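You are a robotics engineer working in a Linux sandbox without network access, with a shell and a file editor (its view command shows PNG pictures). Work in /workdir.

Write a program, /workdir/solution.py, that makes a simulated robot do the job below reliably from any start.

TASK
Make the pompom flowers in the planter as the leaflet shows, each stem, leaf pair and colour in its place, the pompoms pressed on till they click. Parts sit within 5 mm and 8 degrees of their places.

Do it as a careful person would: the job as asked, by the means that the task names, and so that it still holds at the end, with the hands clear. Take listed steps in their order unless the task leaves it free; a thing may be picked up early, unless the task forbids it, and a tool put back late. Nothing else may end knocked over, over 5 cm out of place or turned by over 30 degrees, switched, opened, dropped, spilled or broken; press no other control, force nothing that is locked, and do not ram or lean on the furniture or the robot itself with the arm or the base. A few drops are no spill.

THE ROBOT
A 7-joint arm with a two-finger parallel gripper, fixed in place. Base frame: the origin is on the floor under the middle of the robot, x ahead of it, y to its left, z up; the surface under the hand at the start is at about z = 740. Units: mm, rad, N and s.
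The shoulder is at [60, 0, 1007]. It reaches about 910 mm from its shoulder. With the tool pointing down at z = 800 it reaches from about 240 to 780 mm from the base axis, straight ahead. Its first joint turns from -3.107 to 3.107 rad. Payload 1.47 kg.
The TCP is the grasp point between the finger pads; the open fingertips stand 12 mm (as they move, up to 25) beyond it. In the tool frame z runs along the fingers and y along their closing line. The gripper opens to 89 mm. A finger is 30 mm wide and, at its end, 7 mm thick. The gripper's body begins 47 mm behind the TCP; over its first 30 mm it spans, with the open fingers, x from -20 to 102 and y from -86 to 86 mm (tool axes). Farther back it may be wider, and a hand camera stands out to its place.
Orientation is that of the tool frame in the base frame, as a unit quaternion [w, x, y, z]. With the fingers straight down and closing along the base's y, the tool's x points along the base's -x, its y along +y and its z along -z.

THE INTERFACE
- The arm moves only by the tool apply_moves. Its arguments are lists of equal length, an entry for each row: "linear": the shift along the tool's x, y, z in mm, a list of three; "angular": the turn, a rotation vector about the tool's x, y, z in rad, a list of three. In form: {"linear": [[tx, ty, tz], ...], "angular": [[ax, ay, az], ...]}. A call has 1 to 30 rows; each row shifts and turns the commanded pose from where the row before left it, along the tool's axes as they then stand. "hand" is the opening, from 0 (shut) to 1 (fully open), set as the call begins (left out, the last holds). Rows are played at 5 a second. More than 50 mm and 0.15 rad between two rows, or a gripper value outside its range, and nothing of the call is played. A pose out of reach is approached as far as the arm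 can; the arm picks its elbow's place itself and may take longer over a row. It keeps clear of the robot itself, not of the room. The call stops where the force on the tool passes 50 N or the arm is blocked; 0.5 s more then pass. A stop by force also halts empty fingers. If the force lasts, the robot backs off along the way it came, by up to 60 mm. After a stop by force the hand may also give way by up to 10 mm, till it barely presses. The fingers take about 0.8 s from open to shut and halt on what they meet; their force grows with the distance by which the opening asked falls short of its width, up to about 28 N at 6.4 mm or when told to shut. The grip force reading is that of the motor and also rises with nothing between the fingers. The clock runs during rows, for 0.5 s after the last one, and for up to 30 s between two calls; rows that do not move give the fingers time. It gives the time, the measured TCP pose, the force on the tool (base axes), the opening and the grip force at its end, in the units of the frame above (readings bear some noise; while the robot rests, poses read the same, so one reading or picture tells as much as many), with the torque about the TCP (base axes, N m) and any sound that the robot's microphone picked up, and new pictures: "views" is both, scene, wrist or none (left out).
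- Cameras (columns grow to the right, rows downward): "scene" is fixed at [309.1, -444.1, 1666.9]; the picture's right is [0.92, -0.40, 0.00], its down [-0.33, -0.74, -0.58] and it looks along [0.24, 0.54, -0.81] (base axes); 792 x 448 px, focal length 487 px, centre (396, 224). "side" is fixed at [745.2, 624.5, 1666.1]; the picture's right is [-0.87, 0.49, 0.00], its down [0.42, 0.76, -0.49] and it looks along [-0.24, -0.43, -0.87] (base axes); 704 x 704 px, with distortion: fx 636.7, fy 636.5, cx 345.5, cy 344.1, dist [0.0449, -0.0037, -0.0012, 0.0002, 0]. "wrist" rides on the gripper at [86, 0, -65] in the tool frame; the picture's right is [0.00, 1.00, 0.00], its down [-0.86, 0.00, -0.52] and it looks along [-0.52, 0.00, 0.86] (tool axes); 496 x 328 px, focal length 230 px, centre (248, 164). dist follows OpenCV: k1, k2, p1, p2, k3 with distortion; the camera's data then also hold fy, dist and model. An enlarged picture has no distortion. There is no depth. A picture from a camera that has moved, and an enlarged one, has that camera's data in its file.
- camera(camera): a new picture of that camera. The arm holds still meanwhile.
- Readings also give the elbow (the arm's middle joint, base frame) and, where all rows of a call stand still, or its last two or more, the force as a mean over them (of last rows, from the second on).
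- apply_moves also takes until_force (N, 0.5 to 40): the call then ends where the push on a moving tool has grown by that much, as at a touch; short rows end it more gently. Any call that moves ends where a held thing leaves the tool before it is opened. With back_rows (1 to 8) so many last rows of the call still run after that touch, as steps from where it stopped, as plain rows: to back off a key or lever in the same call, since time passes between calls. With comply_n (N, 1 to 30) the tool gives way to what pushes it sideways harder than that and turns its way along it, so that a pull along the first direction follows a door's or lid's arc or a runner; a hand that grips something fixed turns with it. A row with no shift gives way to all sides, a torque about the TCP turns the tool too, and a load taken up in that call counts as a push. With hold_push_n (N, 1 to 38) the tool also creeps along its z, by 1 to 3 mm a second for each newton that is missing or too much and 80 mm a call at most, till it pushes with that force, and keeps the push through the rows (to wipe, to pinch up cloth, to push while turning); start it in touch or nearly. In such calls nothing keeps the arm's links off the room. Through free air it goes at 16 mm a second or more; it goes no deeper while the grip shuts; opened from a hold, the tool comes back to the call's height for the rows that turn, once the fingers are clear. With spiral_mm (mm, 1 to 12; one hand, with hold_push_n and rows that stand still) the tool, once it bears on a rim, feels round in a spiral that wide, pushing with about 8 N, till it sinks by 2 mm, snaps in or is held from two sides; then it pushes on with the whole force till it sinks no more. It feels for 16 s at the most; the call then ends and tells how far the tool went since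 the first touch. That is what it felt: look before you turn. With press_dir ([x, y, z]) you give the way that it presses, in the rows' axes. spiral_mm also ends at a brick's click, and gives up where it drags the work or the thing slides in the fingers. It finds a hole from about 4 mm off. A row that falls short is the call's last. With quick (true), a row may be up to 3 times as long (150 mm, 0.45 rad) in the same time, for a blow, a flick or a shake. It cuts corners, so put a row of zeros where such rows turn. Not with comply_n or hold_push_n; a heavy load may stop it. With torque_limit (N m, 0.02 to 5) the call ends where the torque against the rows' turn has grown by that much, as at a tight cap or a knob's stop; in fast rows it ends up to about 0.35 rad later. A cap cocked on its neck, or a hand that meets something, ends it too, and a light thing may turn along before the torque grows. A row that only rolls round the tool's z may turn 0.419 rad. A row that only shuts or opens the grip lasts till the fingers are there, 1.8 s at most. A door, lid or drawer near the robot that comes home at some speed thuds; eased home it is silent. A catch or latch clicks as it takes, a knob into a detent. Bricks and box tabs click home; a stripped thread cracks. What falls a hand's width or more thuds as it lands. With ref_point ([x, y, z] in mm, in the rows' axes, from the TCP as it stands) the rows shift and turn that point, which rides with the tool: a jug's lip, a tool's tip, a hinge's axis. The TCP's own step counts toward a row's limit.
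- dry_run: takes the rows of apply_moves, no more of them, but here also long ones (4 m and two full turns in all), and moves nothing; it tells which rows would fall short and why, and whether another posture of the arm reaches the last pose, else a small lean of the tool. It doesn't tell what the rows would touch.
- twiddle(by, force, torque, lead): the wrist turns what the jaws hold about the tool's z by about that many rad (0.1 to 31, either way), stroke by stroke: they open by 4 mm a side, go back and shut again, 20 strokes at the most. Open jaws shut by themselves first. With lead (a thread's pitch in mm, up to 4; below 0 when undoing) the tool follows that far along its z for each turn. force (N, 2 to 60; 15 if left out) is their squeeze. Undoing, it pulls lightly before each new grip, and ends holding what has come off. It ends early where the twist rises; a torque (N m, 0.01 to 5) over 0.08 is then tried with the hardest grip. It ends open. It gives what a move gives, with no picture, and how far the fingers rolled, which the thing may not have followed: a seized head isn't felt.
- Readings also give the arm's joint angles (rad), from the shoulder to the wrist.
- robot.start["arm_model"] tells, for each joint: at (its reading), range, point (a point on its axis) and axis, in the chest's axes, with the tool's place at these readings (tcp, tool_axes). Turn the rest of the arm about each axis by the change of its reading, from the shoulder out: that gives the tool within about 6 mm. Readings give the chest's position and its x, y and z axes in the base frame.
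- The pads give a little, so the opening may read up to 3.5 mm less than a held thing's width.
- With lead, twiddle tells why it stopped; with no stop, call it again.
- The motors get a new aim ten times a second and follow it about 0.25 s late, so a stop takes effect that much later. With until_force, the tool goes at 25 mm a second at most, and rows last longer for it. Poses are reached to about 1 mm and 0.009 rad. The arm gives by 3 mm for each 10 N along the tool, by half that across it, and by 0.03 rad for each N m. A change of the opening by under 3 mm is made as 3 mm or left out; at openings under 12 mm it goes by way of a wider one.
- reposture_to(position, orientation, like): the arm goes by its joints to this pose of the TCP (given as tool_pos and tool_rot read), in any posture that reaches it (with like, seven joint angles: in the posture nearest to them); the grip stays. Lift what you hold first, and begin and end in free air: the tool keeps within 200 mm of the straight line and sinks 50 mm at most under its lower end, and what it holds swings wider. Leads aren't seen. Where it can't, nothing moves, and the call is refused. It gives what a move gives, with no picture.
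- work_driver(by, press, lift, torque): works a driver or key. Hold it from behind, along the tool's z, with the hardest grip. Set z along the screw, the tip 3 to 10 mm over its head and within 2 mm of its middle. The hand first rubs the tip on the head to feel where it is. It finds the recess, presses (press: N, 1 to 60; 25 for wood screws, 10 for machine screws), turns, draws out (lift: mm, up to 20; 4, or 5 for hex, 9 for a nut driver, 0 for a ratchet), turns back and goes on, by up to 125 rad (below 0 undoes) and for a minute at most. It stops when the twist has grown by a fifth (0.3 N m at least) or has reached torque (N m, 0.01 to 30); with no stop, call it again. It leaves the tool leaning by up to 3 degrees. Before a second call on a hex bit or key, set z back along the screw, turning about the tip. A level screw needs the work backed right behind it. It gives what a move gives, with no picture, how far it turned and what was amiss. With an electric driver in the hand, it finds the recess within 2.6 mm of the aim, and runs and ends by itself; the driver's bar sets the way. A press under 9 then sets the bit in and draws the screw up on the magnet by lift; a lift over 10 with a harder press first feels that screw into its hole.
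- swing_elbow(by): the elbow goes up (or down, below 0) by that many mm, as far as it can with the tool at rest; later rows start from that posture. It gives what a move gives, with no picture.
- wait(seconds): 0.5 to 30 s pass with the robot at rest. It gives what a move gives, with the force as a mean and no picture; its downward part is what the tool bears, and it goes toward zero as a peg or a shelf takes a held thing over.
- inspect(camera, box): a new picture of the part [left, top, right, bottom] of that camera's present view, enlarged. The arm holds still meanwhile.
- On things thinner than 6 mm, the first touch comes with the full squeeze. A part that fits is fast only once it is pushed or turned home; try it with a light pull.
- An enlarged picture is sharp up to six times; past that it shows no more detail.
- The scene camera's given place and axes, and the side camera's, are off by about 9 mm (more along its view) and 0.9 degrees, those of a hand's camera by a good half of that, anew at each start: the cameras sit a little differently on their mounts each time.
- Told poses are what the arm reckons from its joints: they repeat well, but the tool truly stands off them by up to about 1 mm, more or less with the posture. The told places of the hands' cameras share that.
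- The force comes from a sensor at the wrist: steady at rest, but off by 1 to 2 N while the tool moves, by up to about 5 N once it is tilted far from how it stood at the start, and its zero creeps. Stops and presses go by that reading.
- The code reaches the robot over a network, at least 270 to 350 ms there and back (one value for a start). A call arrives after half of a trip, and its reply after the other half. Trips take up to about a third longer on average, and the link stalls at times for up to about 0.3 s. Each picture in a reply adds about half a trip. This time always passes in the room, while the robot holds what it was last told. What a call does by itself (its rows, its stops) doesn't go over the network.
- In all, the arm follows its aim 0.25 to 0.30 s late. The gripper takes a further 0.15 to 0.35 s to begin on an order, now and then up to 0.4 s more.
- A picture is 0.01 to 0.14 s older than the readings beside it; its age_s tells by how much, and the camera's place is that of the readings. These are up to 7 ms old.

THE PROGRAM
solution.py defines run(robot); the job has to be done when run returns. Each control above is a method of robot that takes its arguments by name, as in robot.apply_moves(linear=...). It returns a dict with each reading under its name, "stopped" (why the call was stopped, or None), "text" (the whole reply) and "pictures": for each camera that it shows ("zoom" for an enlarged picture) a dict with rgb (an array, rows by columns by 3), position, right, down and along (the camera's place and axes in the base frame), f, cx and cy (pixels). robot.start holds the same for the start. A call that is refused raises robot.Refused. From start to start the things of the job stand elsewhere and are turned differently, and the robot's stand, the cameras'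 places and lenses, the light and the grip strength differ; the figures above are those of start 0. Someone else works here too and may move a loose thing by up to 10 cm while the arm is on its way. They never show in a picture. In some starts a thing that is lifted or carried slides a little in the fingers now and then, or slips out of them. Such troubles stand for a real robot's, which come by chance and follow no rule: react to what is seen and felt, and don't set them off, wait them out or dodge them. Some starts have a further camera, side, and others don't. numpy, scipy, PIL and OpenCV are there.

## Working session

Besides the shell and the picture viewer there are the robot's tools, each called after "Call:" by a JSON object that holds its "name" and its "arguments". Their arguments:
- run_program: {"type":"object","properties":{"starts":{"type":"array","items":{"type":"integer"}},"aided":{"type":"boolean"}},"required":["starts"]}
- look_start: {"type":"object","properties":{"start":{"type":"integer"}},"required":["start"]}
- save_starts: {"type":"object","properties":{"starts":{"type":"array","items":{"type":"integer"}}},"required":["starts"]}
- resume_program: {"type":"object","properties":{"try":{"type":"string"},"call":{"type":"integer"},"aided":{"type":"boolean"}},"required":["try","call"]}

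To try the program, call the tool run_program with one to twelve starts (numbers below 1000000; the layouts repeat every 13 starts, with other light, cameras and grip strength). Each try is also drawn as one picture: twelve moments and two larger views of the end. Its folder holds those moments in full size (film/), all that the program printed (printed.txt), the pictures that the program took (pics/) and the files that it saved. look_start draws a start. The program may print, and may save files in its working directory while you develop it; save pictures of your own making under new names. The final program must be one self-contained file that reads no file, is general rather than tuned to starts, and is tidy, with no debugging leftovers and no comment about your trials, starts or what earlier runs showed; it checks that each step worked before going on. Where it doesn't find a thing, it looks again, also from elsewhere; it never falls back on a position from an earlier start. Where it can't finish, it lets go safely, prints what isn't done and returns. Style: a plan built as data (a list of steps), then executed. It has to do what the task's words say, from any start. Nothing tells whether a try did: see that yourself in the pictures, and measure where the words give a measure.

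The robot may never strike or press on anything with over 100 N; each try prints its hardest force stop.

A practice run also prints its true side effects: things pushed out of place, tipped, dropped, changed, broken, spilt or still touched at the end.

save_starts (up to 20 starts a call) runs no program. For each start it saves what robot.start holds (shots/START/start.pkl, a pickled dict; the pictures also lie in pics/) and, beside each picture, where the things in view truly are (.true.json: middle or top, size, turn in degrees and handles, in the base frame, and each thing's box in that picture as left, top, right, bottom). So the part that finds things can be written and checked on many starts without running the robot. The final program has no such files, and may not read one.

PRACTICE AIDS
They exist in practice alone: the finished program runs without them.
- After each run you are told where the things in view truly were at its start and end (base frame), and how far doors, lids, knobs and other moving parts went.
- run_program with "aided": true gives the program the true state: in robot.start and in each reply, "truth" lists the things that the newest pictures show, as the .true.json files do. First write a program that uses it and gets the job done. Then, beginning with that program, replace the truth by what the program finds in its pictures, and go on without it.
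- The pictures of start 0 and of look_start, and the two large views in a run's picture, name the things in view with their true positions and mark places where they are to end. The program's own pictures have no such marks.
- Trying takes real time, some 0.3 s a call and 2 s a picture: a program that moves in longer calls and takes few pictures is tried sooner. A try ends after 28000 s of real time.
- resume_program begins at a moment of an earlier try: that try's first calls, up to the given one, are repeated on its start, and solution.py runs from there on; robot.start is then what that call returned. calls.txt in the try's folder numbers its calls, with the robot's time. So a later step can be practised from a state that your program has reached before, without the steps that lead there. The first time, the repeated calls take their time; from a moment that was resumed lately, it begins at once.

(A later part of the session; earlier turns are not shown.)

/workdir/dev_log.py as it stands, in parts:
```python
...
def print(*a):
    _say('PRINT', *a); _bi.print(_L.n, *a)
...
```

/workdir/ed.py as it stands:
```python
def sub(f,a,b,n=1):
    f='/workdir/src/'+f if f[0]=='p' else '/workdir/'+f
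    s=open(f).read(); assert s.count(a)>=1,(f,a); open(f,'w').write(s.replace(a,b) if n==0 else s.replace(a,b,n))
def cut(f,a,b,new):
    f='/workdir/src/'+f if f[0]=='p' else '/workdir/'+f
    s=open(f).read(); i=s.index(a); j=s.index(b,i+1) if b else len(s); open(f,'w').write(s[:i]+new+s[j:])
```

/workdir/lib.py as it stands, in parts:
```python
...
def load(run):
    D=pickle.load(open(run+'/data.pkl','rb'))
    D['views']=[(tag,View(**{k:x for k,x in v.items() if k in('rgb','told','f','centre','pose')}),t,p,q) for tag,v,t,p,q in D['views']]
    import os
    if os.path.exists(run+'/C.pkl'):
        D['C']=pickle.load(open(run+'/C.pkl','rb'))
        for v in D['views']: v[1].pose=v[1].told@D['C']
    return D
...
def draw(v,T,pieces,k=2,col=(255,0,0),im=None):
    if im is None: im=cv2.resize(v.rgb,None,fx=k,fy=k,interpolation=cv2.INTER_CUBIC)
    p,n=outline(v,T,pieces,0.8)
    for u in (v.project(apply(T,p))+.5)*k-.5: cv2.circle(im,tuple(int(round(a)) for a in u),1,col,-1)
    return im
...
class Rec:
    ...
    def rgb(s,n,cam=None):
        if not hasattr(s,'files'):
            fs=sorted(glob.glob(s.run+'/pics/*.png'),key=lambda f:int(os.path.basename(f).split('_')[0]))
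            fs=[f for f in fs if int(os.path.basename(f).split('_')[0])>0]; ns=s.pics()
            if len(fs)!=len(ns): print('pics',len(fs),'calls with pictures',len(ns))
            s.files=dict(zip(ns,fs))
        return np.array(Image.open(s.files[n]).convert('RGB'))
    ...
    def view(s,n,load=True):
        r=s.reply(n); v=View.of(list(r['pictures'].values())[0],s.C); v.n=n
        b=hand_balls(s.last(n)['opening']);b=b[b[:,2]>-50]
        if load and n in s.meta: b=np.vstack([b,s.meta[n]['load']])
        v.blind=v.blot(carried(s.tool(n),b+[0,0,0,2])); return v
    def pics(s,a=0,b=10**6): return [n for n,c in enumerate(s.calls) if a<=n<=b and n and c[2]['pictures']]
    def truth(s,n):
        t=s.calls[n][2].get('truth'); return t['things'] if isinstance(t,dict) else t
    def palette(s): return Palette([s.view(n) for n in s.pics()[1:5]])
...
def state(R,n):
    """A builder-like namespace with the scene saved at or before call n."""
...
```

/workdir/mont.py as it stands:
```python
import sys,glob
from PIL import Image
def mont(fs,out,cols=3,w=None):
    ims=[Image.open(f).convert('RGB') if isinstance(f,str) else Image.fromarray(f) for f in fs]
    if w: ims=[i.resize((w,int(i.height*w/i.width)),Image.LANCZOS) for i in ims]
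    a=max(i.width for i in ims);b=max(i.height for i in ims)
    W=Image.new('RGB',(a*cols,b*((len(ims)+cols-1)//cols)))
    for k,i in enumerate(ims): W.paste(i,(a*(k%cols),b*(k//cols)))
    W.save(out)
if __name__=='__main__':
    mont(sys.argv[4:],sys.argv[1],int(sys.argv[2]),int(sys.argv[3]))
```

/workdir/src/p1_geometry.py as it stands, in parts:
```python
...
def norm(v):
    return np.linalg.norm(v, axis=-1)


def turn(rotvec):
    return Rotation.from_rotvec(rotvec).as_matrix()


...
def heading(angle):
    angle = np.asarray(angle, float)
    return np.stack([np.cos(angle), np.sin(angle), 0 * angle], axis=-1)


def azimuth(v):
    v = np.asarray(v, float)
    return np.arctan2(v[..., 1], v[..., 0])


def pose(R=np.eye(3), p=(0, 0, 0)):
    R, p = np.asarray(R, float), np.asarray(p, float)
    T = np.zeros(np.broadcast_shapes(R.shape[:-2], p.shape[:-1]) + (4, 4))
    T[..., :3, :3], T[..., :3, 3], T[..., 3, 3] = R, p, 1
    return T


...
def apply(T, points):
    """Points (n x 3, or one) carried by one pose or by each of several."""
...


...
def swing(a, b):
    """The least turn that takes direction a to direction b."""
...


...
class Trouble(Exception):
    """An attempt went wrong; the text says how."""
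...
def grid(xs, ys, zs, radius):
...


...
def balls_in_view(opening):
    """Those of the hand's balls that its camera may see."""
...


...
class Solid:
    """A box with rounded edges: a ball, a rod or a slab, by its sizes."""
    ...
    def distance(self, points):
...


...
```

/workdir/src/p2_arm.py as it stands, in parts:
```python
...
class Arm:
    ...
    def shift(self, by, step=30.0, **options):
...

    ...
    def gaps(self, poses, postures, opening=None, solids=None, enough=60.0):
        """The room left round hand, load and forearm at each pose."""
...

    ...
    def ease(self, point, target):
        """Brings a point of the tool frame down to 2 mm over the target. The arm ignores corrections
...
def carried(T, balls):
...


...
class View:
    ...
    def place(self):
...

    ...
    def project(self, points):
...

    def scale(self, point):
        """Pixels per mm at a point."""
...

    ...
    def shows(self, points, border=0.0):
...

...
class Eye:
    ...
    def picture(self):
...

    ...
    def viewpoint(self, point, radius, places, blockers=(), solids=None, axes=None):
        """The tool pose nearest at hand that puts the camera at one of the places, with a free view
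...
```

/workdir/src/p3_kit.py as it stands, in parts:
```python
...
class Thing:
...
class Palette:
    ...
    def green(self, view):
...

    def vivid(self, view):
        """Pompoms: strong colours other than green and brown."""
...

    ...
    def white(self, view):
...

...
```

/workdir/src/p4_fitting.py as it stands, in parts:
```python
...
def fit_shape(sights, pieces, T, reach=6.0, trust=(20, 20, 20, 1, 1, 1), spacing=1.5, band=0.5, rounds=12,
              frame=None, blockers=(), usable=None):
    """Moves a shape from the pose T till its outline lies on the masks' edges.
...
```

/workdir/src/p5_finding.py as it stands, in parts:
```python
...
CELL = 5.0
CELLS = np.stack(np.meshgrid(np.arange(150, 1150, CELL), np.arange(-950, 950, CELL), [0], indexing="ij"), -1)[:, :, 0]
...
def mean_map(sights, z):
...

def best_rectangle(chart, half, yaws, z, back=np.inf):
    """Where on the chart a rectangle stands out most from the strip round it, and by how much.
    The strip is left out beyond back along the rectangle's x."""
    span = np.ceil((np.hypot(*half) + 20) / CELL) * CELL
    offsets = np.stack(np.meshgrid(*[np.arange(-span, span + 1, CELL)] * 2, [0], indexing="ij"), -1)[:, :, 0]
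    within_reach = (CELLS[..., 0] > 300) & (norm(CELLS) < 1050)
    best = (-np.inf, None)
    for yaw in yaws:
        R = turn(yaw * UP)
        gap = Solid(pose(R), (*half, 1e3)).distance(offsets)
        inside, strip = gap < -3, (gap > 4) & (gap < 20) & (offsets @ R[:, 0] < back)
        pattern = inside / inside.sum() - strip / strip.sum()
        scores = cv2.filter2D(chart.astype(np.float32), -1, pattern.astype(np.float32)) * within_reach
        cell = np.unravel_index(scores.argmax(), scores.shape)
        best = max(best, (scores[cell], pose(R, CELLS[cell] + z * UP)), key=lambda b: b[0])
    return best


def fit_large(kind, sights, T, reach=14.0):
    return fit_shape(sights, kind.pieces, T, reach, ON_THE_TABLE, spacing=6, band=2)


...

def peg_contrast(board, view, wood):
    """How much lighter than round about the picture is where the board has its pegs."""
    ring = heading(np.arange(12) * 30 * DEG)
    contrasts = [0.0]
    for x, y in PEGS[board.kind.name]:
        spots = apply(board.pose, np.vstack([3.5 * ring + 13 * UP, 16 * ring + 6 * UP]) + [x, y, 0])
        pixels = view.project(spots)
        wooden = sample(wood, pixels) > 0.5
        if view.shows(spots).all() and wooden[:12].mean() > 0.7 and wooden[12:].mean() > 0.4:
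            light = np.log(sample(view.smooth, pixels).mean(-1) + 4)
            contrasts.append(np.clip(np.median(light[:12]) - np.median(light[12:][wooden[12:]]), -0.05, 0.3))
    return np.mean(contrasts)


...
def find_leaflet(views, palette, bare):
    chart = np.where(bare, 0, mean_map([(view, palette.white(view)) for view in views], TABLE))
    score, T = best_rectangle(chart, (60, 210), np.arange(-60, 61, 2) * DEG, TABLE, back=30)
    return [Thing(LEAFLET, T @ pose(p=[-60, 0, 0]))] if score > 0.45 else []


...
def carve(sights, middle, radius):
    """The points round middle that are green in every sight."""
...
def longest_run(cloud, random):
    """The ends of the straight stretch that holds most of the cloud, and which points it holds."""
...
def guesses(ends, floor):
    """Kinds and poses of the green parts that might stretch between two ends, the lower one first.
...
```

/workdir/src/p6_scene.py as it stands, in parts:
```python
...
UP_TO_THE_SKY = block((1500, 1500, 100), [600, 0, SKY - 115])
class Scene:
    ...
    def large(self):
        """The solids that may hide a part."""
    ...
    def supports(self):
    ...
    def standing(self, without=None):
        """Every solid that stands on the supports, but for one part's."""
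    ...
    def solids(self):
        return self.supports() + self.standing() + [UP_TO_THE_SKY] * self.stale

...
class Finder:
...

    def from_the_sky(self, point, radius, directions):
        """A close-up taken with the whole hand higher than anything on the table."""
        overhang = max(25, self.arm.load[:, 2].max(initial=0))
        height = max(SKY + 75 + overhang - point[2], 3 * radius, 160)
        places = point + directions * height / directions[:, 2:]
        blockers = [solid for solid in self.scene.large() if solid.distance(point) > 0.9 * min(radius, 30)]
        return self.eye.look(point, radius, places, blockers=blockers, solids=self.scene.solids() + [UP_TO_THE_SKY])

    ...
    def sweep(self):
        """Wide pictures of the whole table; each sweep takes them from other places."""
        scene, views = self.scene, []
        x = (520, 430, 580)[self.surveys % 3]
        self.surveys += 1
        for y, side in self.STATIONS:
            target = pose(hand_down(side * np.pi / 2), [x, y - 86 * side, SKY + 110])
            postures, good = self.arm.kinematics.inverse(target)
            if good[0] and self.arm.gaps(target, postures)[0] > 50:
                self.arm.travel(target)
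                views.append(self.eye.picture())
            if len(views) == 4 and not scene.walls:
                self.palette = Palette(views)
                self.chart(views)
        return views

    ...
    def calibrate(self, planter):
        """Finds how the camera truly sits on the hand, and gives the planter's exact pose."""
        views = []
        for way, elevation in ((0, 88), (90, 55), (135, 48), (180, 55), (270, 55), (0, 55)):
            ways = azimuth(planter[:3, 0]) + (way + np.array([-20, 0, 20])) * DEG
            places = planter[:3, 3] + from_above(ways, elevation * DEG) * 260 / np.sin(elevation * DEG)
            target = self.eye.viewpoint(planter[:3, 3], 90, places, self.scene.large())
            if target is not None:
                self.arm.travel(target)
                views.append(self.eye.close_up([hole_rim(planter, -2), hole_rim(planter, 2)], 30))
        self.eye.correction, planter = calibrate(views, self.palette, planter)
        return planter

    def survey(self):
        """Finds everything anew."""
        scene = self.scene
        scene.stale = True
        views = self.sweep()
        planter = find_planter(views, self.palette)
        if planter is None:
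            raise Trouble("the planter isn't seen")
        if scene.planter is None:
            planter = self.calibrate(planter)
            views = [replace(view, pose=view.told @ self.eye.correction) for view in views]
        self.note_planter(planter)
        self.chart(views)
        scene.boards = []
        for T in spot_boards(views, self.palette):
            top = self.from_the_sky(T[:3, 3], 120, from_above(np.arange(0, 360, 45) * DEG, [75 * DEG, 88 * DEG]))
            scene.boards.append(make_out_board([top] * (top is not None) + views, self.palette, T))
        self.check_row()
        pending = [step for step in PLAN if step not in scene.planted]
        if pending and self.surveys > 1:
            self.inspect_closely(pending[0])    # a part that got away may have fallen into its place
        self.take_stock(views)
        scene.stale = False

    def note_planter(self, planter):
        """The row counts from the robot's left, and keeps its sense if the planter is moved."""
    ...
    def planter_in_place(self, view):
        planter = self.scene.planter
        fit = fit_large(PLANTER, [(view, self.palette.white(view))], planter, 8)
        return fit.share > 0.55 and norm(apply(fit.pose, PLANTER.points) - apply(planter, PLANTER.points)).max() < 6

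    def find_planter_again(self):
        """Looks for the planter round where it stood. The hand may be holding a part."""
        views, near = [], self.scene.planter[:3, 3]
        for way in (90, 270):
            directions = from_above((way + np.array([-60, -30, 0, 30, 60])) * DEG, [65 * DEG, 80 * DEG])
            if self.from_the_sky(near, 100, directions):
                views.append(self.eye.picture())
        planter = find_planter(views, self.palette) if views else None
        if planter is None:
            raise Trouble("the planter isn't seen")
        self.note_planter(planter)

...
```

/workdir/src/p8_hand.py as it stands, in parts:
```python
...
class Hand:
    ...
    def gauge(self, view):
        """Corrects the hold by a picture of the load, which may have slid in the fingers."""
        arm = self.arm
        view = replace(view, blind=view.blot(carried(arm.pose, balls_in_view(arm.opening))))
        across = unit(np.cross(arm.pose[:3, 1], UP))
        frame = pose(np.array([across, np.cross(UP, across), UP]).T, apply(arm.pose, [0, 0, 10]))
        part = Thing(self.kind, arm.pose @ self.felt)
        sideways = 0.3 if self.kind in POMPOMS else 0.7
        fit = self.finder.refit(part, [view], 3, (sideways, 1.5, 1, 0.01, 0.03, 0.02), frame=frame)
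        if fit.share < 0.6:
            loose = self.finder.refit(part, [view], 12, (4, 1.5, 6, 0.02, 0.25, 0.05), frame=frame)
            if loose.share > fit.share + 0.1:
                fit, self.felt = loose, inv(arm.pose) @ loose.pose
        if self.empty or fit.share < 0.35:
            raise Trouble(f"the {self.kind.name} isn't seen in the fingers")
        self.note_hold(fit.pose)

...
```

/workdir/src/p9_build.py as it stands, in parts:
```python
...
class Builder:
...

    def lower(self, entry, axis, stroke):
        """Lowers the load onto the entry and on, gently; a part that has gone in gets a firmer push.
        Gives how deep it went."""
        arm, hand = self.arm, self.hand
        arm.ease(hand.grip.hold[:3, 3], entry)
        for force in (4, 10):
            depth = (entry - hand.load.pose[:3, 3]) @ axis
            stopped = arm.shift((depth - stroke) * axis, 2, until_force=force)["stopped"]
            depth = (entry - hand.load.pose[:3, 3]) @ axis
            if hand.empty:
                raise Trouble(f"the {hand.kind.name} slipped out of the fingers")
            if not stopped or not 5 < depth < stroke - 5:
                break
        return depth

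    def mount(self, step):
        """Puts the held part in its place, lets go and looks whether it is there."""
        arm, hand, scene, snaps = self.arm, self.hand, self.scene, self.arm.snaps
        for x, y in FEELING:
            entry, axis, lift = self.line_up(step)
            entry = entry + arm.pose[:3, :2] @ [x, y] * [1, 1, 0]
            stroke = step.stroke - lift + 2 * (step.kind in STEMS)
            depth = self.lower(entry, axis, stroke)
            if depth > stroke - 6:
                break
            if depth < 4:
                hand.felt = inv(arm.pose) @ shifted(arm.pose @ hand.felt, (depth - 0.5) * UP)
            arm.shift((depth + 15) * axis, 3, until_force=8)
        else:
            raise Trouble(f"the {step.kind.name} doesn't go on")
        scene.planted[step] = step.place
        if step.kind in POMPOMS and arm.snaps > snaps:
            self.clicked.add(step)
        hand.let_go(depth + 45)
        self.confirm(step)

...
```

View /workdir/v/a.png

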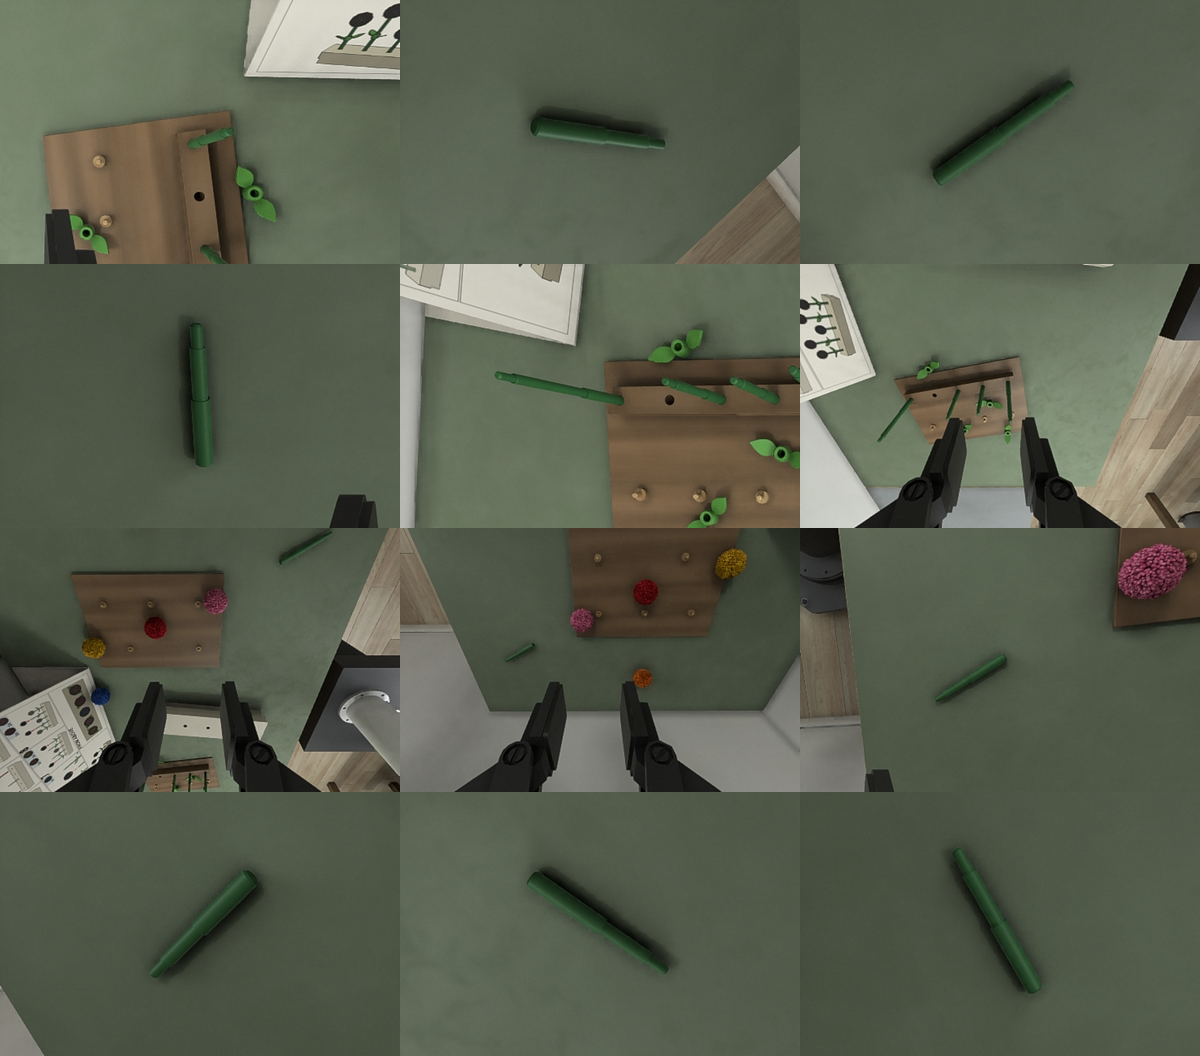

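```bash
cd /workdir && cat t22.py; cat > t26.py <<'E'
exec(open('lib.py').read())
R=Rec('018_start7');b=state(R,265);pal=b.finder.palette
ims=[]
for ns in ([212,214,216],[239,241,243],[303,305,308]):
    V=[R.view(n) for n in ns]
    T=pose(swing(UP,heading(0)),[0,0,0])
    t=[t for t in R.truth(216) if t['name']=='short stem'][0]; 
    if ns[0]==212: print(t)
    sights=[(v,pal.green(v)) for v in V]
    cloud=carve(sights,np.array([379.3,-361,810.]),145); print(len(cloud))
    ends,held=longest_run(cloud,np.random.default_rng(0)); print(ends,held.sum())
    best=None
    for kind,T in guesses(ends,740):
        f=fit_shape(sights,kind.pieces,T,spacing=3,band=0.8,rounds=6);g=fit_shape(sights,kind.pieces,f.pose,2.5)
        if kind in STEMS:
            print(kind.name,'%.2f %.2f'%(f.share,g.share),Thing(kind,g.pose).centre)
            if best is None or g.share>best[1].share: best=(kind,g)
    for v,m in sights:
        c=v.project(np.array(t['centre'],float));s=v.scale(np.array(t['centre'],float))*60
        im=cv2.resize(v.rgb,None,fx=4,fy=4,interpolation=cv2.INTER_CUBIC);im=np.clip(im*1.8,0,255).astype(np.uint8)
        cs,_=cv2.findContours(cv2.resize(m,None,fx=4,fy=4,interpolation=cv2.INTER_NEAREST).astype(np.uint8),cv2.RETR_LIST,cv2.CHAIN_APPROX_NONE);cv2.drawContours(im,cs,-1,(255,255,0),1)
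        if best: draw(v,best[1].pose,best[0].pieces,4,im=im)
        ims.append(cv2.resize(cv2.getRectSubPix(im,(int(8*s),int(8*s)),tuple(4*c)),(400,400)))
mont(ims,'v/a.png',3)
E
python t26.py
```

```text
exec(open('lib.py').read())
R=Rec(sys.argv[1]);pal=R.palette();ims=[]
for n in map(int,sys.argv[2:]):
    v=R.view(n); im=v.rgb.copy(); m=np.maximum(pal.green(v),pal.vivid(v)).astype(np.uint8)
    im=np.clip(im*1.5,0,255).astype(np.uint8)
    im[(cv2.dilate(m,np.ones((3,3)))-m)>0]=(255,0,0); b=(R.view(n,False).blind>.5).astype(np.uint8); im[(cv2.dilate(b,np.ones((3,3)))-b)>0]=(255,255,0)
    ims.append(im)
mont(ims,'v/a.png',2,800)
{'name': 'short stem', 'centre': [333.0, -385.0, 745.0], 'size': [10.0, 10.0, 89.0], 'yaw': -60.0, 'tilt': 90, 'foot_top_z': [739.0, 751.0]}
221
[[ 297.26 -406.93  745.7 ]
 [ 373.11 -363.41  745.78]] 214
short stem 0.62 0.52 [ 334.84 -383.96  743.52]
short stem 0.85 0.77 [ 334.01 -384.22  743.3 ]
190
[[ 297.44 -407.51  745.39]
 [ 373.54 -363.38  748.35]] 185
short stem 0.39 0.32 [ 335.49 -386.05  740.45]
short stem 0.53 0.33 [ 335.32 -384.16  745.71]
232
[[ 297.66 -407.65  747.4 ]
 [ 372.2  -364.77  747.78]] 224
short stem 0.48 0.42 [ 334.67 -385.12  741.08]
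short stem 0.65 0.50 [ 334.35 -385.44  742.27]
```

View /workdir/v/a.png

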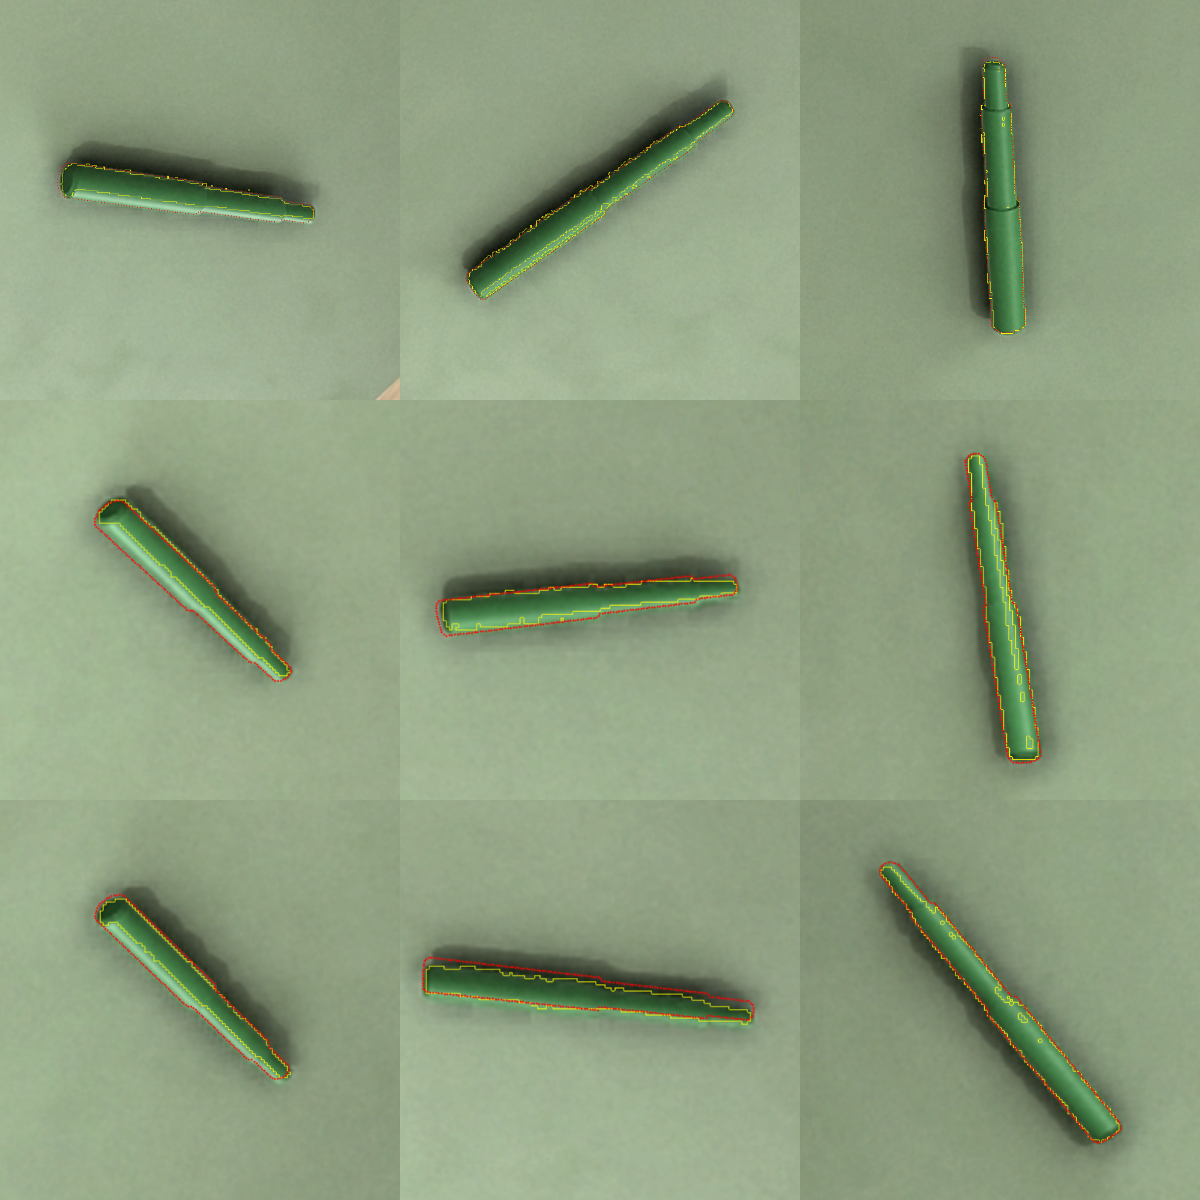

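```bash
cd /workdir && cat > e1.py <<'E'
from ed import *
# lower
cut('p9_build.py','    def lower(self','    def mount(self','''    def lower(self, entry, axis, stroke):
        """Lowers the load onto the entry and on, first gently, then firmly. Gives how deep it went."""
        arm, hand = self.arm, self.hand
        arm.ease(hand.grip.hold[:3, 3], entry)
        for force in (4, 9):
            depth = (entry - hand.load.pose[:3, 3]) @ axis
            stopped = arm.shift((depth - stroke) * axis, 2, until_force=force)["stopped"]
            depth = (entry - hand.load.pose[:3, 3]) @ axis
            if hand.empty:
                raise Trouble(f"the {hand.kind.name} slipped out of the fingers")
            if not stopped or depth > stroke - 5:
                break
        return depth

''')
sub('p8_hand.py','carried(arm.pose, balls_in_view(arm.opening))))','carried(arm.pose, balls_in_view(arm.opening) + [0, 0, 0, 1])))')
# stale no longer raises the floor
sub('p6_scene.py','return self.supports() + self.standing() + [UP_TO_THE_SKY] * self.stale','return self.supports() + self.standing()')
sub('p6_scene.py','target = self.eye.viewpoint(planter[:3, 3], 90, places, self.scene.large())','target = self.eye.viewpoint(planter[:3, 3], 90, places, self.scene.large(), self.anything())')
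sub('p6_scene.py','blockers=blockers, solids=self.scene.solids() + [UP_TO_THE_SKY])','blockers=blockers, solids=self.anything())')
sub('p6_scene.py','self.arm.gaps(target, postures)[0] > 50','self.arm.gaps(target, postures, solids=self.anything())[0] > 50')
sub('p6_scene.py','''    def from_the_sky(self''','''    def anything(self):
        """What to keep clear of when parts may stand anywhere."""
        return self.scene.solids() + [UP_TO_THE_SKY]

    def from_the_sky(self''')
# planter
cut('p5_finding.py','def best_rectangle','def fit_large','''def best_rectangle(chart, half, yaws, z, sides=((0, 0),)):
    """Where on the chart a rectangle stands out most from the strip round it, and by how much.
    With sides (ways along its x and y), it must stand out from the strip's part on each of them."""
    span = np.ceil((np.hypot(*half) + 20) / CELL) * CELL
    offsets = np.stack(np.meshgrid(*[np.arange(-span, span + 1, CELL)] * 2, [0], indexing="ij"), -1)[:, :, 0]
    within_reach = (CELLS[..., 0] > 300) & (norm(CELLS) < 1050)
    best = (-np.inf, None)
    for yaw in yaws:
        R = turn(yaw * UP)
        gap = Solid(pose(R), (*half, 1e3)).distance(offsets)
        strips = [(gap > 4) & (gap < 20) & (offsets @ R[:, :2] @ side > -30) for side in sides]
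        patterns = [np.float32((gap < -3) / (gap < -3).sum() - strip / strip.sum()) for strip in strips]
        scores = np.min([cv2.filter2D(np.float32(chart), -1, pattern) for pattern in patterns], 0) * within_reach
        cell = np.unravel_index(scores.argmax(), scores.shape)
        best = max(best, (scores[cell], pose(R, CELLS[cell] + z * UP)), key=lambda b: b[0])
    return best


''')
sub('p5_finding.py','TABLE, back=30)','TABLE, sides=[(-1, 0)])')
cut('p5_finding.py','def find_planter','def peg_contrast','''def white_sight(view, palette):
    """The view, blind where parts cover things, and its white mask."""
    parts = ndimage.binary_dilation(palette.green(view) + palette.vivid(view) > 0, iterations=2)
    return replace(view, blind=np.maximum(view.blind, parts)), palette.white(view)


def find_planter(views, palette):
    sights, top = [white_sight(view, palette) for view in views], TABLE + PLANTER_HEIGHT
    score, T = best_rectangle(mean_map(sights, top), (155, 41), np.arange(0, 180, 3) * DEG, top, [(0, 1), (0, -1)])
    fit = fit_large(PLANTER, sights, T)
    if score < 0.3 or fit.share < 0.35:
        raise Trouble("the planter isn't seen")
    return fit.pose


''')
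sub('p6_scene.py','''        planter = find_planter(views, self.palette)
        if planter is None:
            raise Trouble("the planter isn't seen")
        if scene''','''        planter = find_planter(views, self.palette)
        if scene''')
sub('p6_scene.py','''        planter = find_planter(views, self.palette) if views else None
        if planter is None:
            raise Trouble("the planter isn't seen")
        self.note_planter(planter)''','''        self.note_planter(find_planter(views or [self.eye.picture()], self.palette))''')
sub('p6_scene.py','[(view, self.palette.white(view))], planter, 8)','[white_sight(view, self.palette)], planter, 8)')
E
python e1.py; cat > t27.py <<'E'
exec(open('lib.py').read())
import re
for run in sys.argv[1:]:
    R=Rec(run);pal=R.palette()
    tr=[t for t in R.truth(0) if 'planter' in t['name']][0]
    cams=[n for n in R.pics() if R.calls[n][0]=='camera' and n>1]
    groups=[];
    for n in cams:
        if groups and n-groups[-1][-1]<=4: groups[-1].append(n)
        else: groups.append([n])
    out=[]
    for g in groups:
        V=[R.view(n) for n in g]
        sights=[white_sight(v,pal) for v in V];top=790
        if len(g)>1:
            s,T=best_rectangle(mean_map(sights, top), (155, 41), np.arange(0, 180, 3) * DEG, top, [(0, 1), (0, -1)])
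            f=fit_large(PLANTER,sights,T);out.append('%d*%d s%.2f f%.2f e%.0f'%(g[0],len(g),s,f.share,norm(f.pose[:2,3]-tr['centre'][:2])))
        else:
            T=pose(turn(tr['yaw']*DEG*UP),[*tr['centre'][:2],790]);f=fit_large(PLANTER,sights,T,8);out.append('%d in %.2f %.0f'%(g[0],f.share,norm(apply(f.pose, PLANTER.points) - apply(T, PLANTER.points)).max()))
    print(run,' | '.join(out[:24]))
E
python t27.py 018_start0 018_start10 018_start5 018_start3
```

```text
018_start0 7*4 s0.70 f0.65 e1 | 79 in 0.99 4 | 117 in 0.95 5 | 147 in 0.99 4 | 169*2 s0.97 f1.00 e1 | 192 in 0.97 4 | 222 in 1.00 2 | 259 in 1.00 3 | 307*5 s0.66 f0.64 e1 | 328*2 s0.93 f1.00 e2 | 363 in 0.96 6 | 394 in 0.99 3 | 444 in 1.00 5 | 483*2 s0.83 f0.98 e1 | 507 in 0.95 4 | 537*2 s0.79 f0.74 e2 | 562 in 0.73 5 | 602 in 0.97 5 | 630*2 s0.73 f0.72 e2 | 655*7 s0.92 f0.76 e1 | 711 in 0.93 4
018_start10 7*4 s0.63 f0.54 e1 | 56*5 s0.62 f0.52 e2 | 117*4 s0.81 f0.87 e0 | 161 in 0.98 5 | 191 in 1.00 2 | 212*2 s0.87 f0.81 e1 | 234 in 1.00 2 | 264 in 1.00 2 | 272*3 s0.96 f1.00 e1 | 337 in 0.95 5 | 367 in 1.00 2 | 397 in 1.00 2 | 428 in 0.98 6 | 466 in 1.00 1 | 496*2 s0.88 f0.76 e1 | 521 in 0.96 5 | 565*4 s0.47 f0.49 e3 | 582*2 s0.32 f0.84 e7 | 681*4 s0.42 f0.56 e6 | 747*5 s0.45 f0.58 e7 | 810*4 s0.46 f0.49 e2 | 829*2 s0.85 f0.74 e1 | 904*4 s0.43 f0.36 e1 | 977*5 s0.46 f0.57 e7
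018_start5 7*4 s0.58 f0.56 e1 | 76 in 1.00 1 | 112 in 0.98 5 | 142 in 1.00 1 | 179 in 1.00 1 | 210 in 1.00 2 | 231*2 s0.85 f0.79 e1 | 279 in 0.91 5 | 407*5 s0.47 f0.48 e1 | 428*2 s0.81 f0.52 e0 | 476 in 0.91 5 | 603*4 s0.42 f0.50 e2 | 622*2 s0.43 f0.84 e8 | 808*4 s0.39 f0.44 e1 | 825*2 s0.52 f0.84 e8 | 869*5 s0.46 f0.51 e1 | 890*2 s0.78 f1.00 e1 | 922*4 s0.41 f0.51 e2 | 941*2 s0.41 f0.85 e8 | 992*4 s0.38 f0.44 e1 | 1011*2 s0.65 f0.62 e3 | 1049*5 s0.50 f0.50 e1 | 1114 in 0.99 1 | 1241*4 s0.41 f0.30 e6
018_start3 7*4 s0.68 f0.63 e2 | 71 in 1.00 2 | 107 in 1.00 2 | 137 in 0.93 5 | 173 in 1.00 2 | 203 in 1.00 2 | 239 in 0.99 1 | 270 in 0.97 5 | 323*7 s0.83 f0.82 e1 | 370*4 s0.81 f0.83 e2 | 444 in 0.98 1 | 473*2 s0.93 f0.77 e2 | 497 in 1.00 1 | 502*3 s0.78 f0.81 e1 | 512*3 s0.78 f0.80 e1 | 522*3 s0.78 f0.81 e1 | 532*3 s0.78 f0.79 e1 | 542*2 s0.75 f0.73 e1
```

```bash
cd /workdir && cat > t28.py <<'E'
exec(open('lib.py').read())
ims=[]
for run,ns in (('018_start10',(582,590)),('018_start5',(622,630)),('018_start10',(428,428)),('018_start0',(363,363)),('018_start5',(1241,1256))):
    R=Rec(run);pal=R.palette();tr=[t for t in R.truth(0) if 'planter' in t['name']][0]
    V=[R.view(n) for n in R.pics(*ns) if R.calls[n][0]=='camera'][:2 if ns[0]!=1241 else 4];S=[white_sight(v,pal) for v in V]
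    T0=pose(turn(tr['yaw']*DEG*UP),[*tr['centre'][:2],790])
    s,T=best_rectangle(mean_map(S,790), (155, 41), np.arange(0, 180, 3) * DEG, 790, [(0, 1), (0, -1)]) if len(V)>1 else (0,T0)
    f=fit_large(PLANTER,S,T);print(T[:3,3],f.pose[:3,3],T0[:3,3],azimuth(f.pose[:3,0])/DEG,tr['yaw'])
    for v,m in S[:3]:
        im=v.rgb.copy();im[m>0]=im[m>0]*0.5+[0,0,120];im=cv2.resize(im,None,fx=2,fy=2);draw(v,f.pose,PLANTER.pieces,2,im=im);ims.append(im)
mont(ims,'v/a.png',3,560)
E
python t28.py
```

```text
[580.  25. 790.] [559.54  19.36 790.  ] [567.  20. 790.] 33.06871002902586 -145.0
[560.  -5. 790.] [530.34 -10.26 790.  ] [538.  -8. 790.] 13.231945777520465 -167.0
[567.  20. 790.] [567.31  18.54 790.  ] [567.  20. 790.] -146.74122721523568 -145.0
[526.  86. 790.] [521.87  89.72 790.  ] [526.  86. 790.] 122.37138040724078 122.0
[545. -15. 790.] [539.54 -14.05 790.  ] [538.  -8. 790.] 19.83411031934537 -167.0
```

View /workdir/v/a.png

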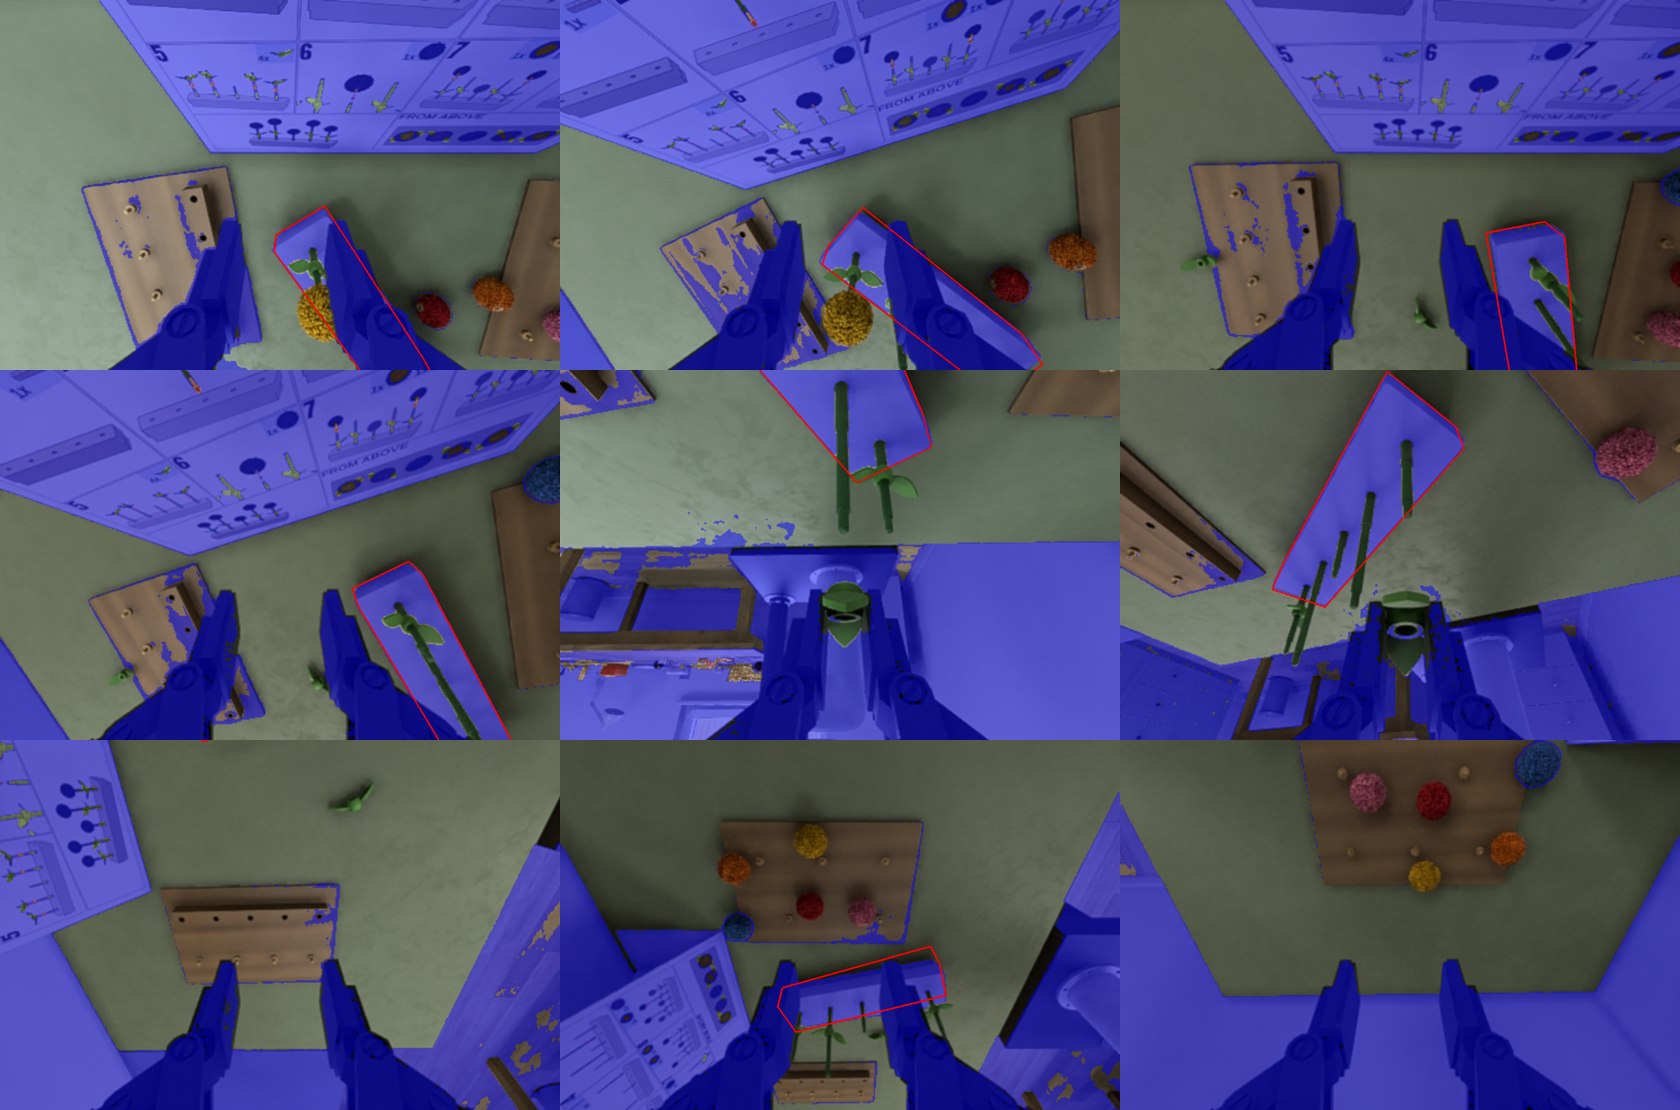

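```bash
cd /workdir && cat > t28.py <<'E'
exec(open('lib.py').read())
ims=[]
R=Rec('018_start0');pal=R.palette();b=state(R,100);T=b.scene.planter;print([t for t in R.truth(0) if 'planter' in t['name']][0],T[:3,3])
for n in R.pics(13,23)+[363,444]:
    v=R.view(n);im=draw(v,T,PLANTER.pieces,2);ims.append(im)
mont(ims[:4]+ims[-2:],'v/a.png',2,800)
E
python t28.py
```

```text
{'name': 'wooden planter', 'centre': [526.0, 86.0, 765.0], 'size': [310.0, 82.0, 50.0], 'yaw': 122.0, 'tilt': 0, 'foot_top_z': [740.0, 790.0]} [525.38  87.27 789.98]
```

View /workdir/v/a.png

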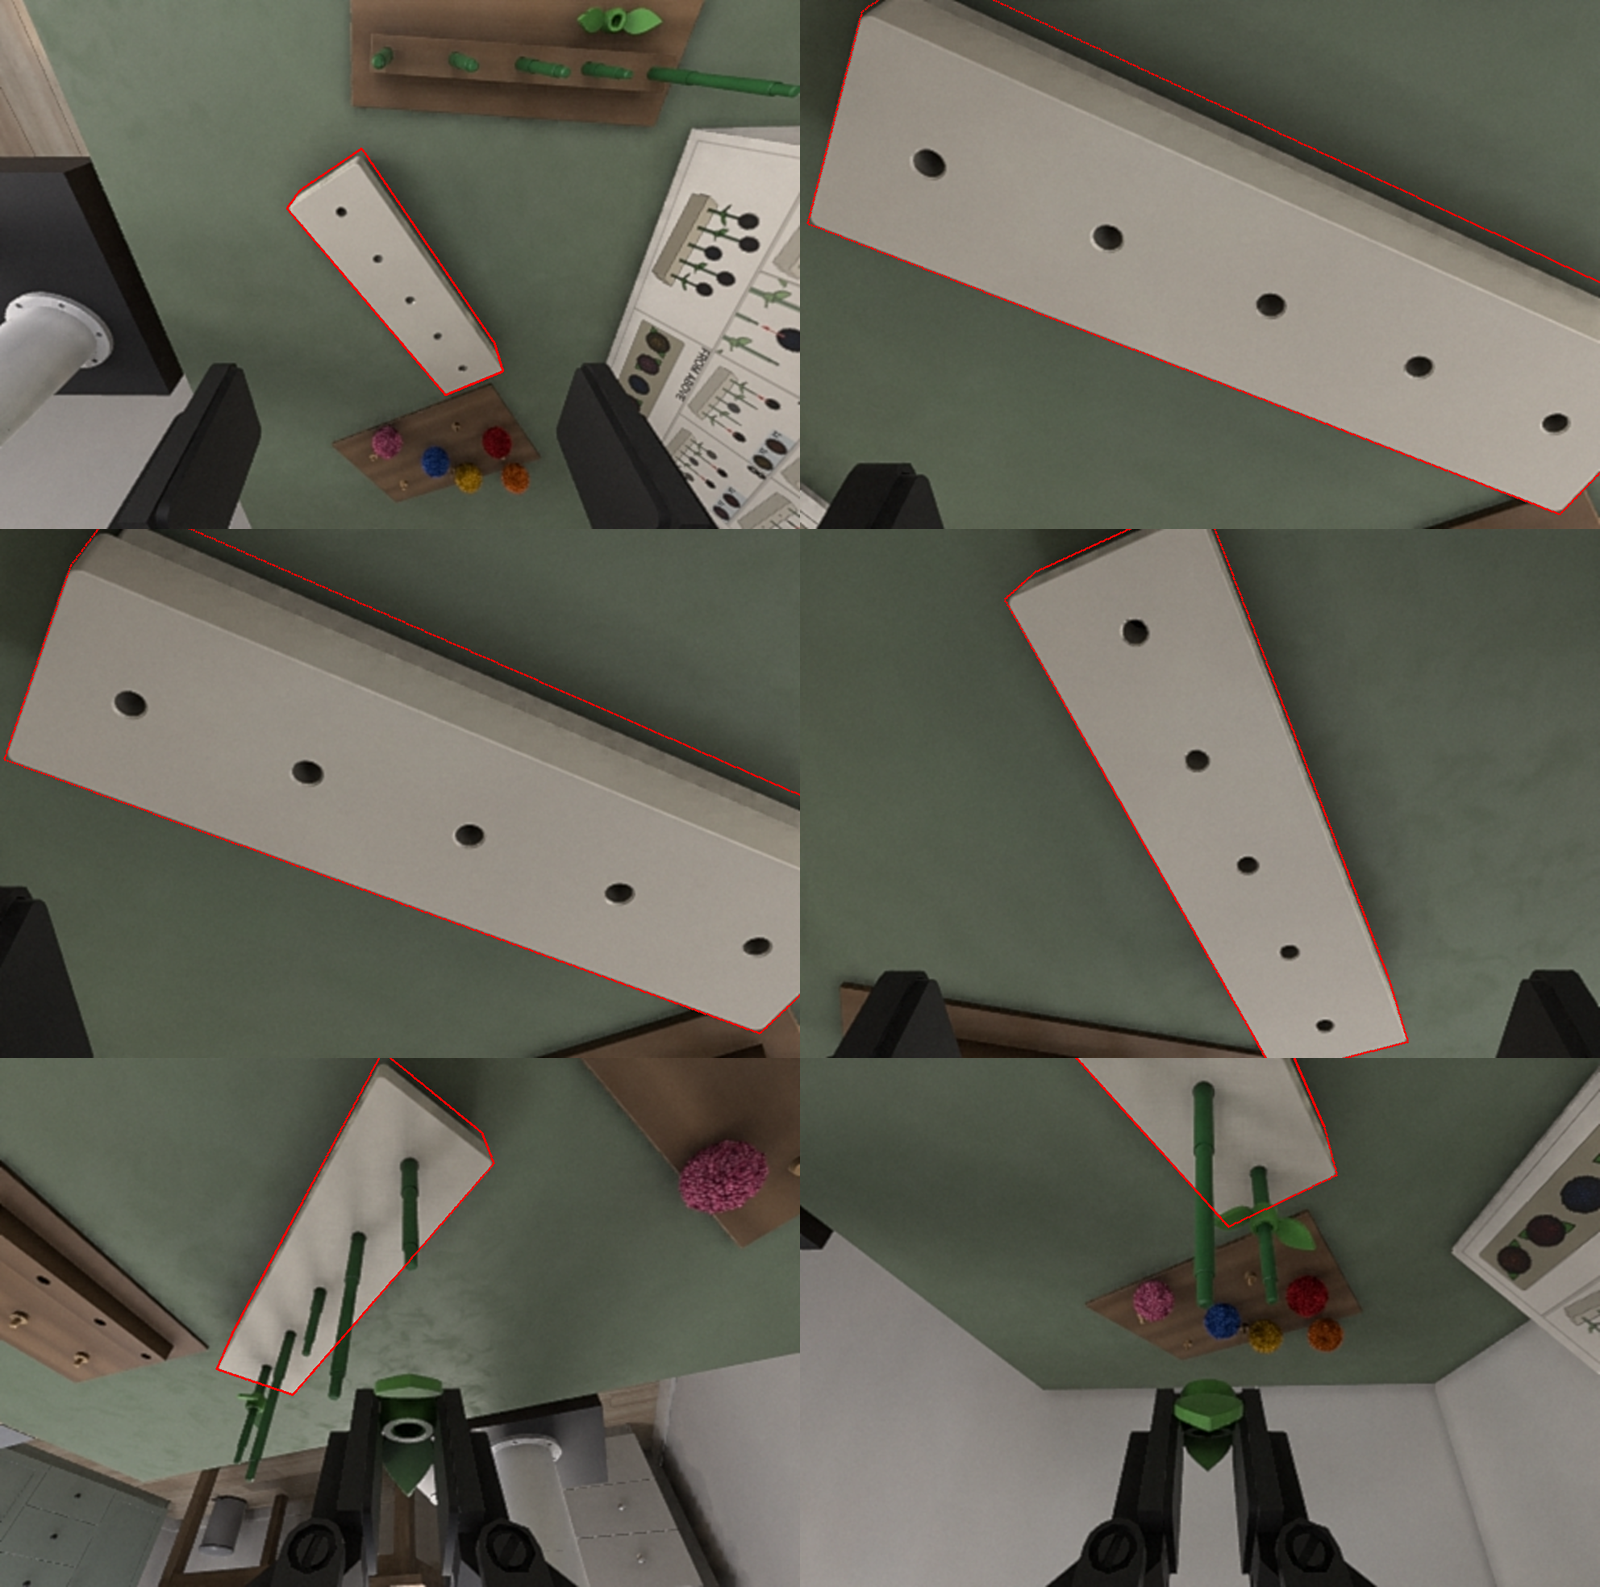

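```bash
cd /workdir && cat > t28.py <<'E'
exec(open('lib.py').read())
for run in ('018_start0','018_start10','018_start5'):
    R=Rec(run);pal=R.palette();b=state(R,200);T=b.scene.planter
    ns=[n for n in R.pics(10,150) if R.calls[n][0]=='inspect' and R.view(n).shows(T[:3,3]) and R.view(n).place[2]>1000][:5]
    S=[white_sight(R.view(n),pal) for n in ns]
    for ins in (0,3,4,5,6,7,8):
        pts=np.vstack([grid([-155,155],[-41,41],[0],0),grid([ins-155,155-ins],[ins-41,41-ins],[-50],0)])[:,:3]
        f=fit_shape(S,[pts],T,6,ON_THE_TABLE,spacing=4,band=0.8);print(run,ins,'%.2f'%f.share,f.pose[:3,3]-T[:3,3])
E
python t28.py
```

```text
018_start0 0 0.59 [-0.35  0.27 -0.02]
018_start0 3 0.60 [-0.34  0.18 -0.02]
018_start0 4 0.56 [-0.32  0.21 -0.02]
018_start0 5 0.64 [-0.34  0.24 -0.01]
018_start0 6 0.81 [-0.22  0.31 -0.01]
018_start0 7 0.80 [-0.33  0.23 -0.02]
018_start0 8 0.75 [-0.5   0.13 -0.02]
018_start10 0 0.54 [-0.24 -0.03 -0.02]
018_start10 3 0.58 [-0.43 -0.05 -0.01]
018_start10 4 0.53 [-0.34 -0.19 -0.02]
018_start10 5 0.62 [-0.3  -0.22 -0.01]
018_start10 6 0.80 [-0.21 -0.38 -0.01]
018_start10 7 0.80 [-0.3  -0.29 -0.02]
018_start10 8 0.70 [-0.51  0.03 -0.02]
018_start5 0 0.54 [ 0.13  0.12 -0.02]
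018_start5 3 0.65 [ 0.03  0.24 -0.02]
018_start5 4 0.54 [ 0.03  0.11 -0.02]
018_start5 5 0.62 [ 0.02 -0.06 -0.02]
018_start5 6 0.80 [ 0.14 -0.21 -0.01]
018_start5 7 0.80 [-0.01  0.05 -0.03]
018_start5 8 0.70 [-0.07  0.32 -0.02]
```

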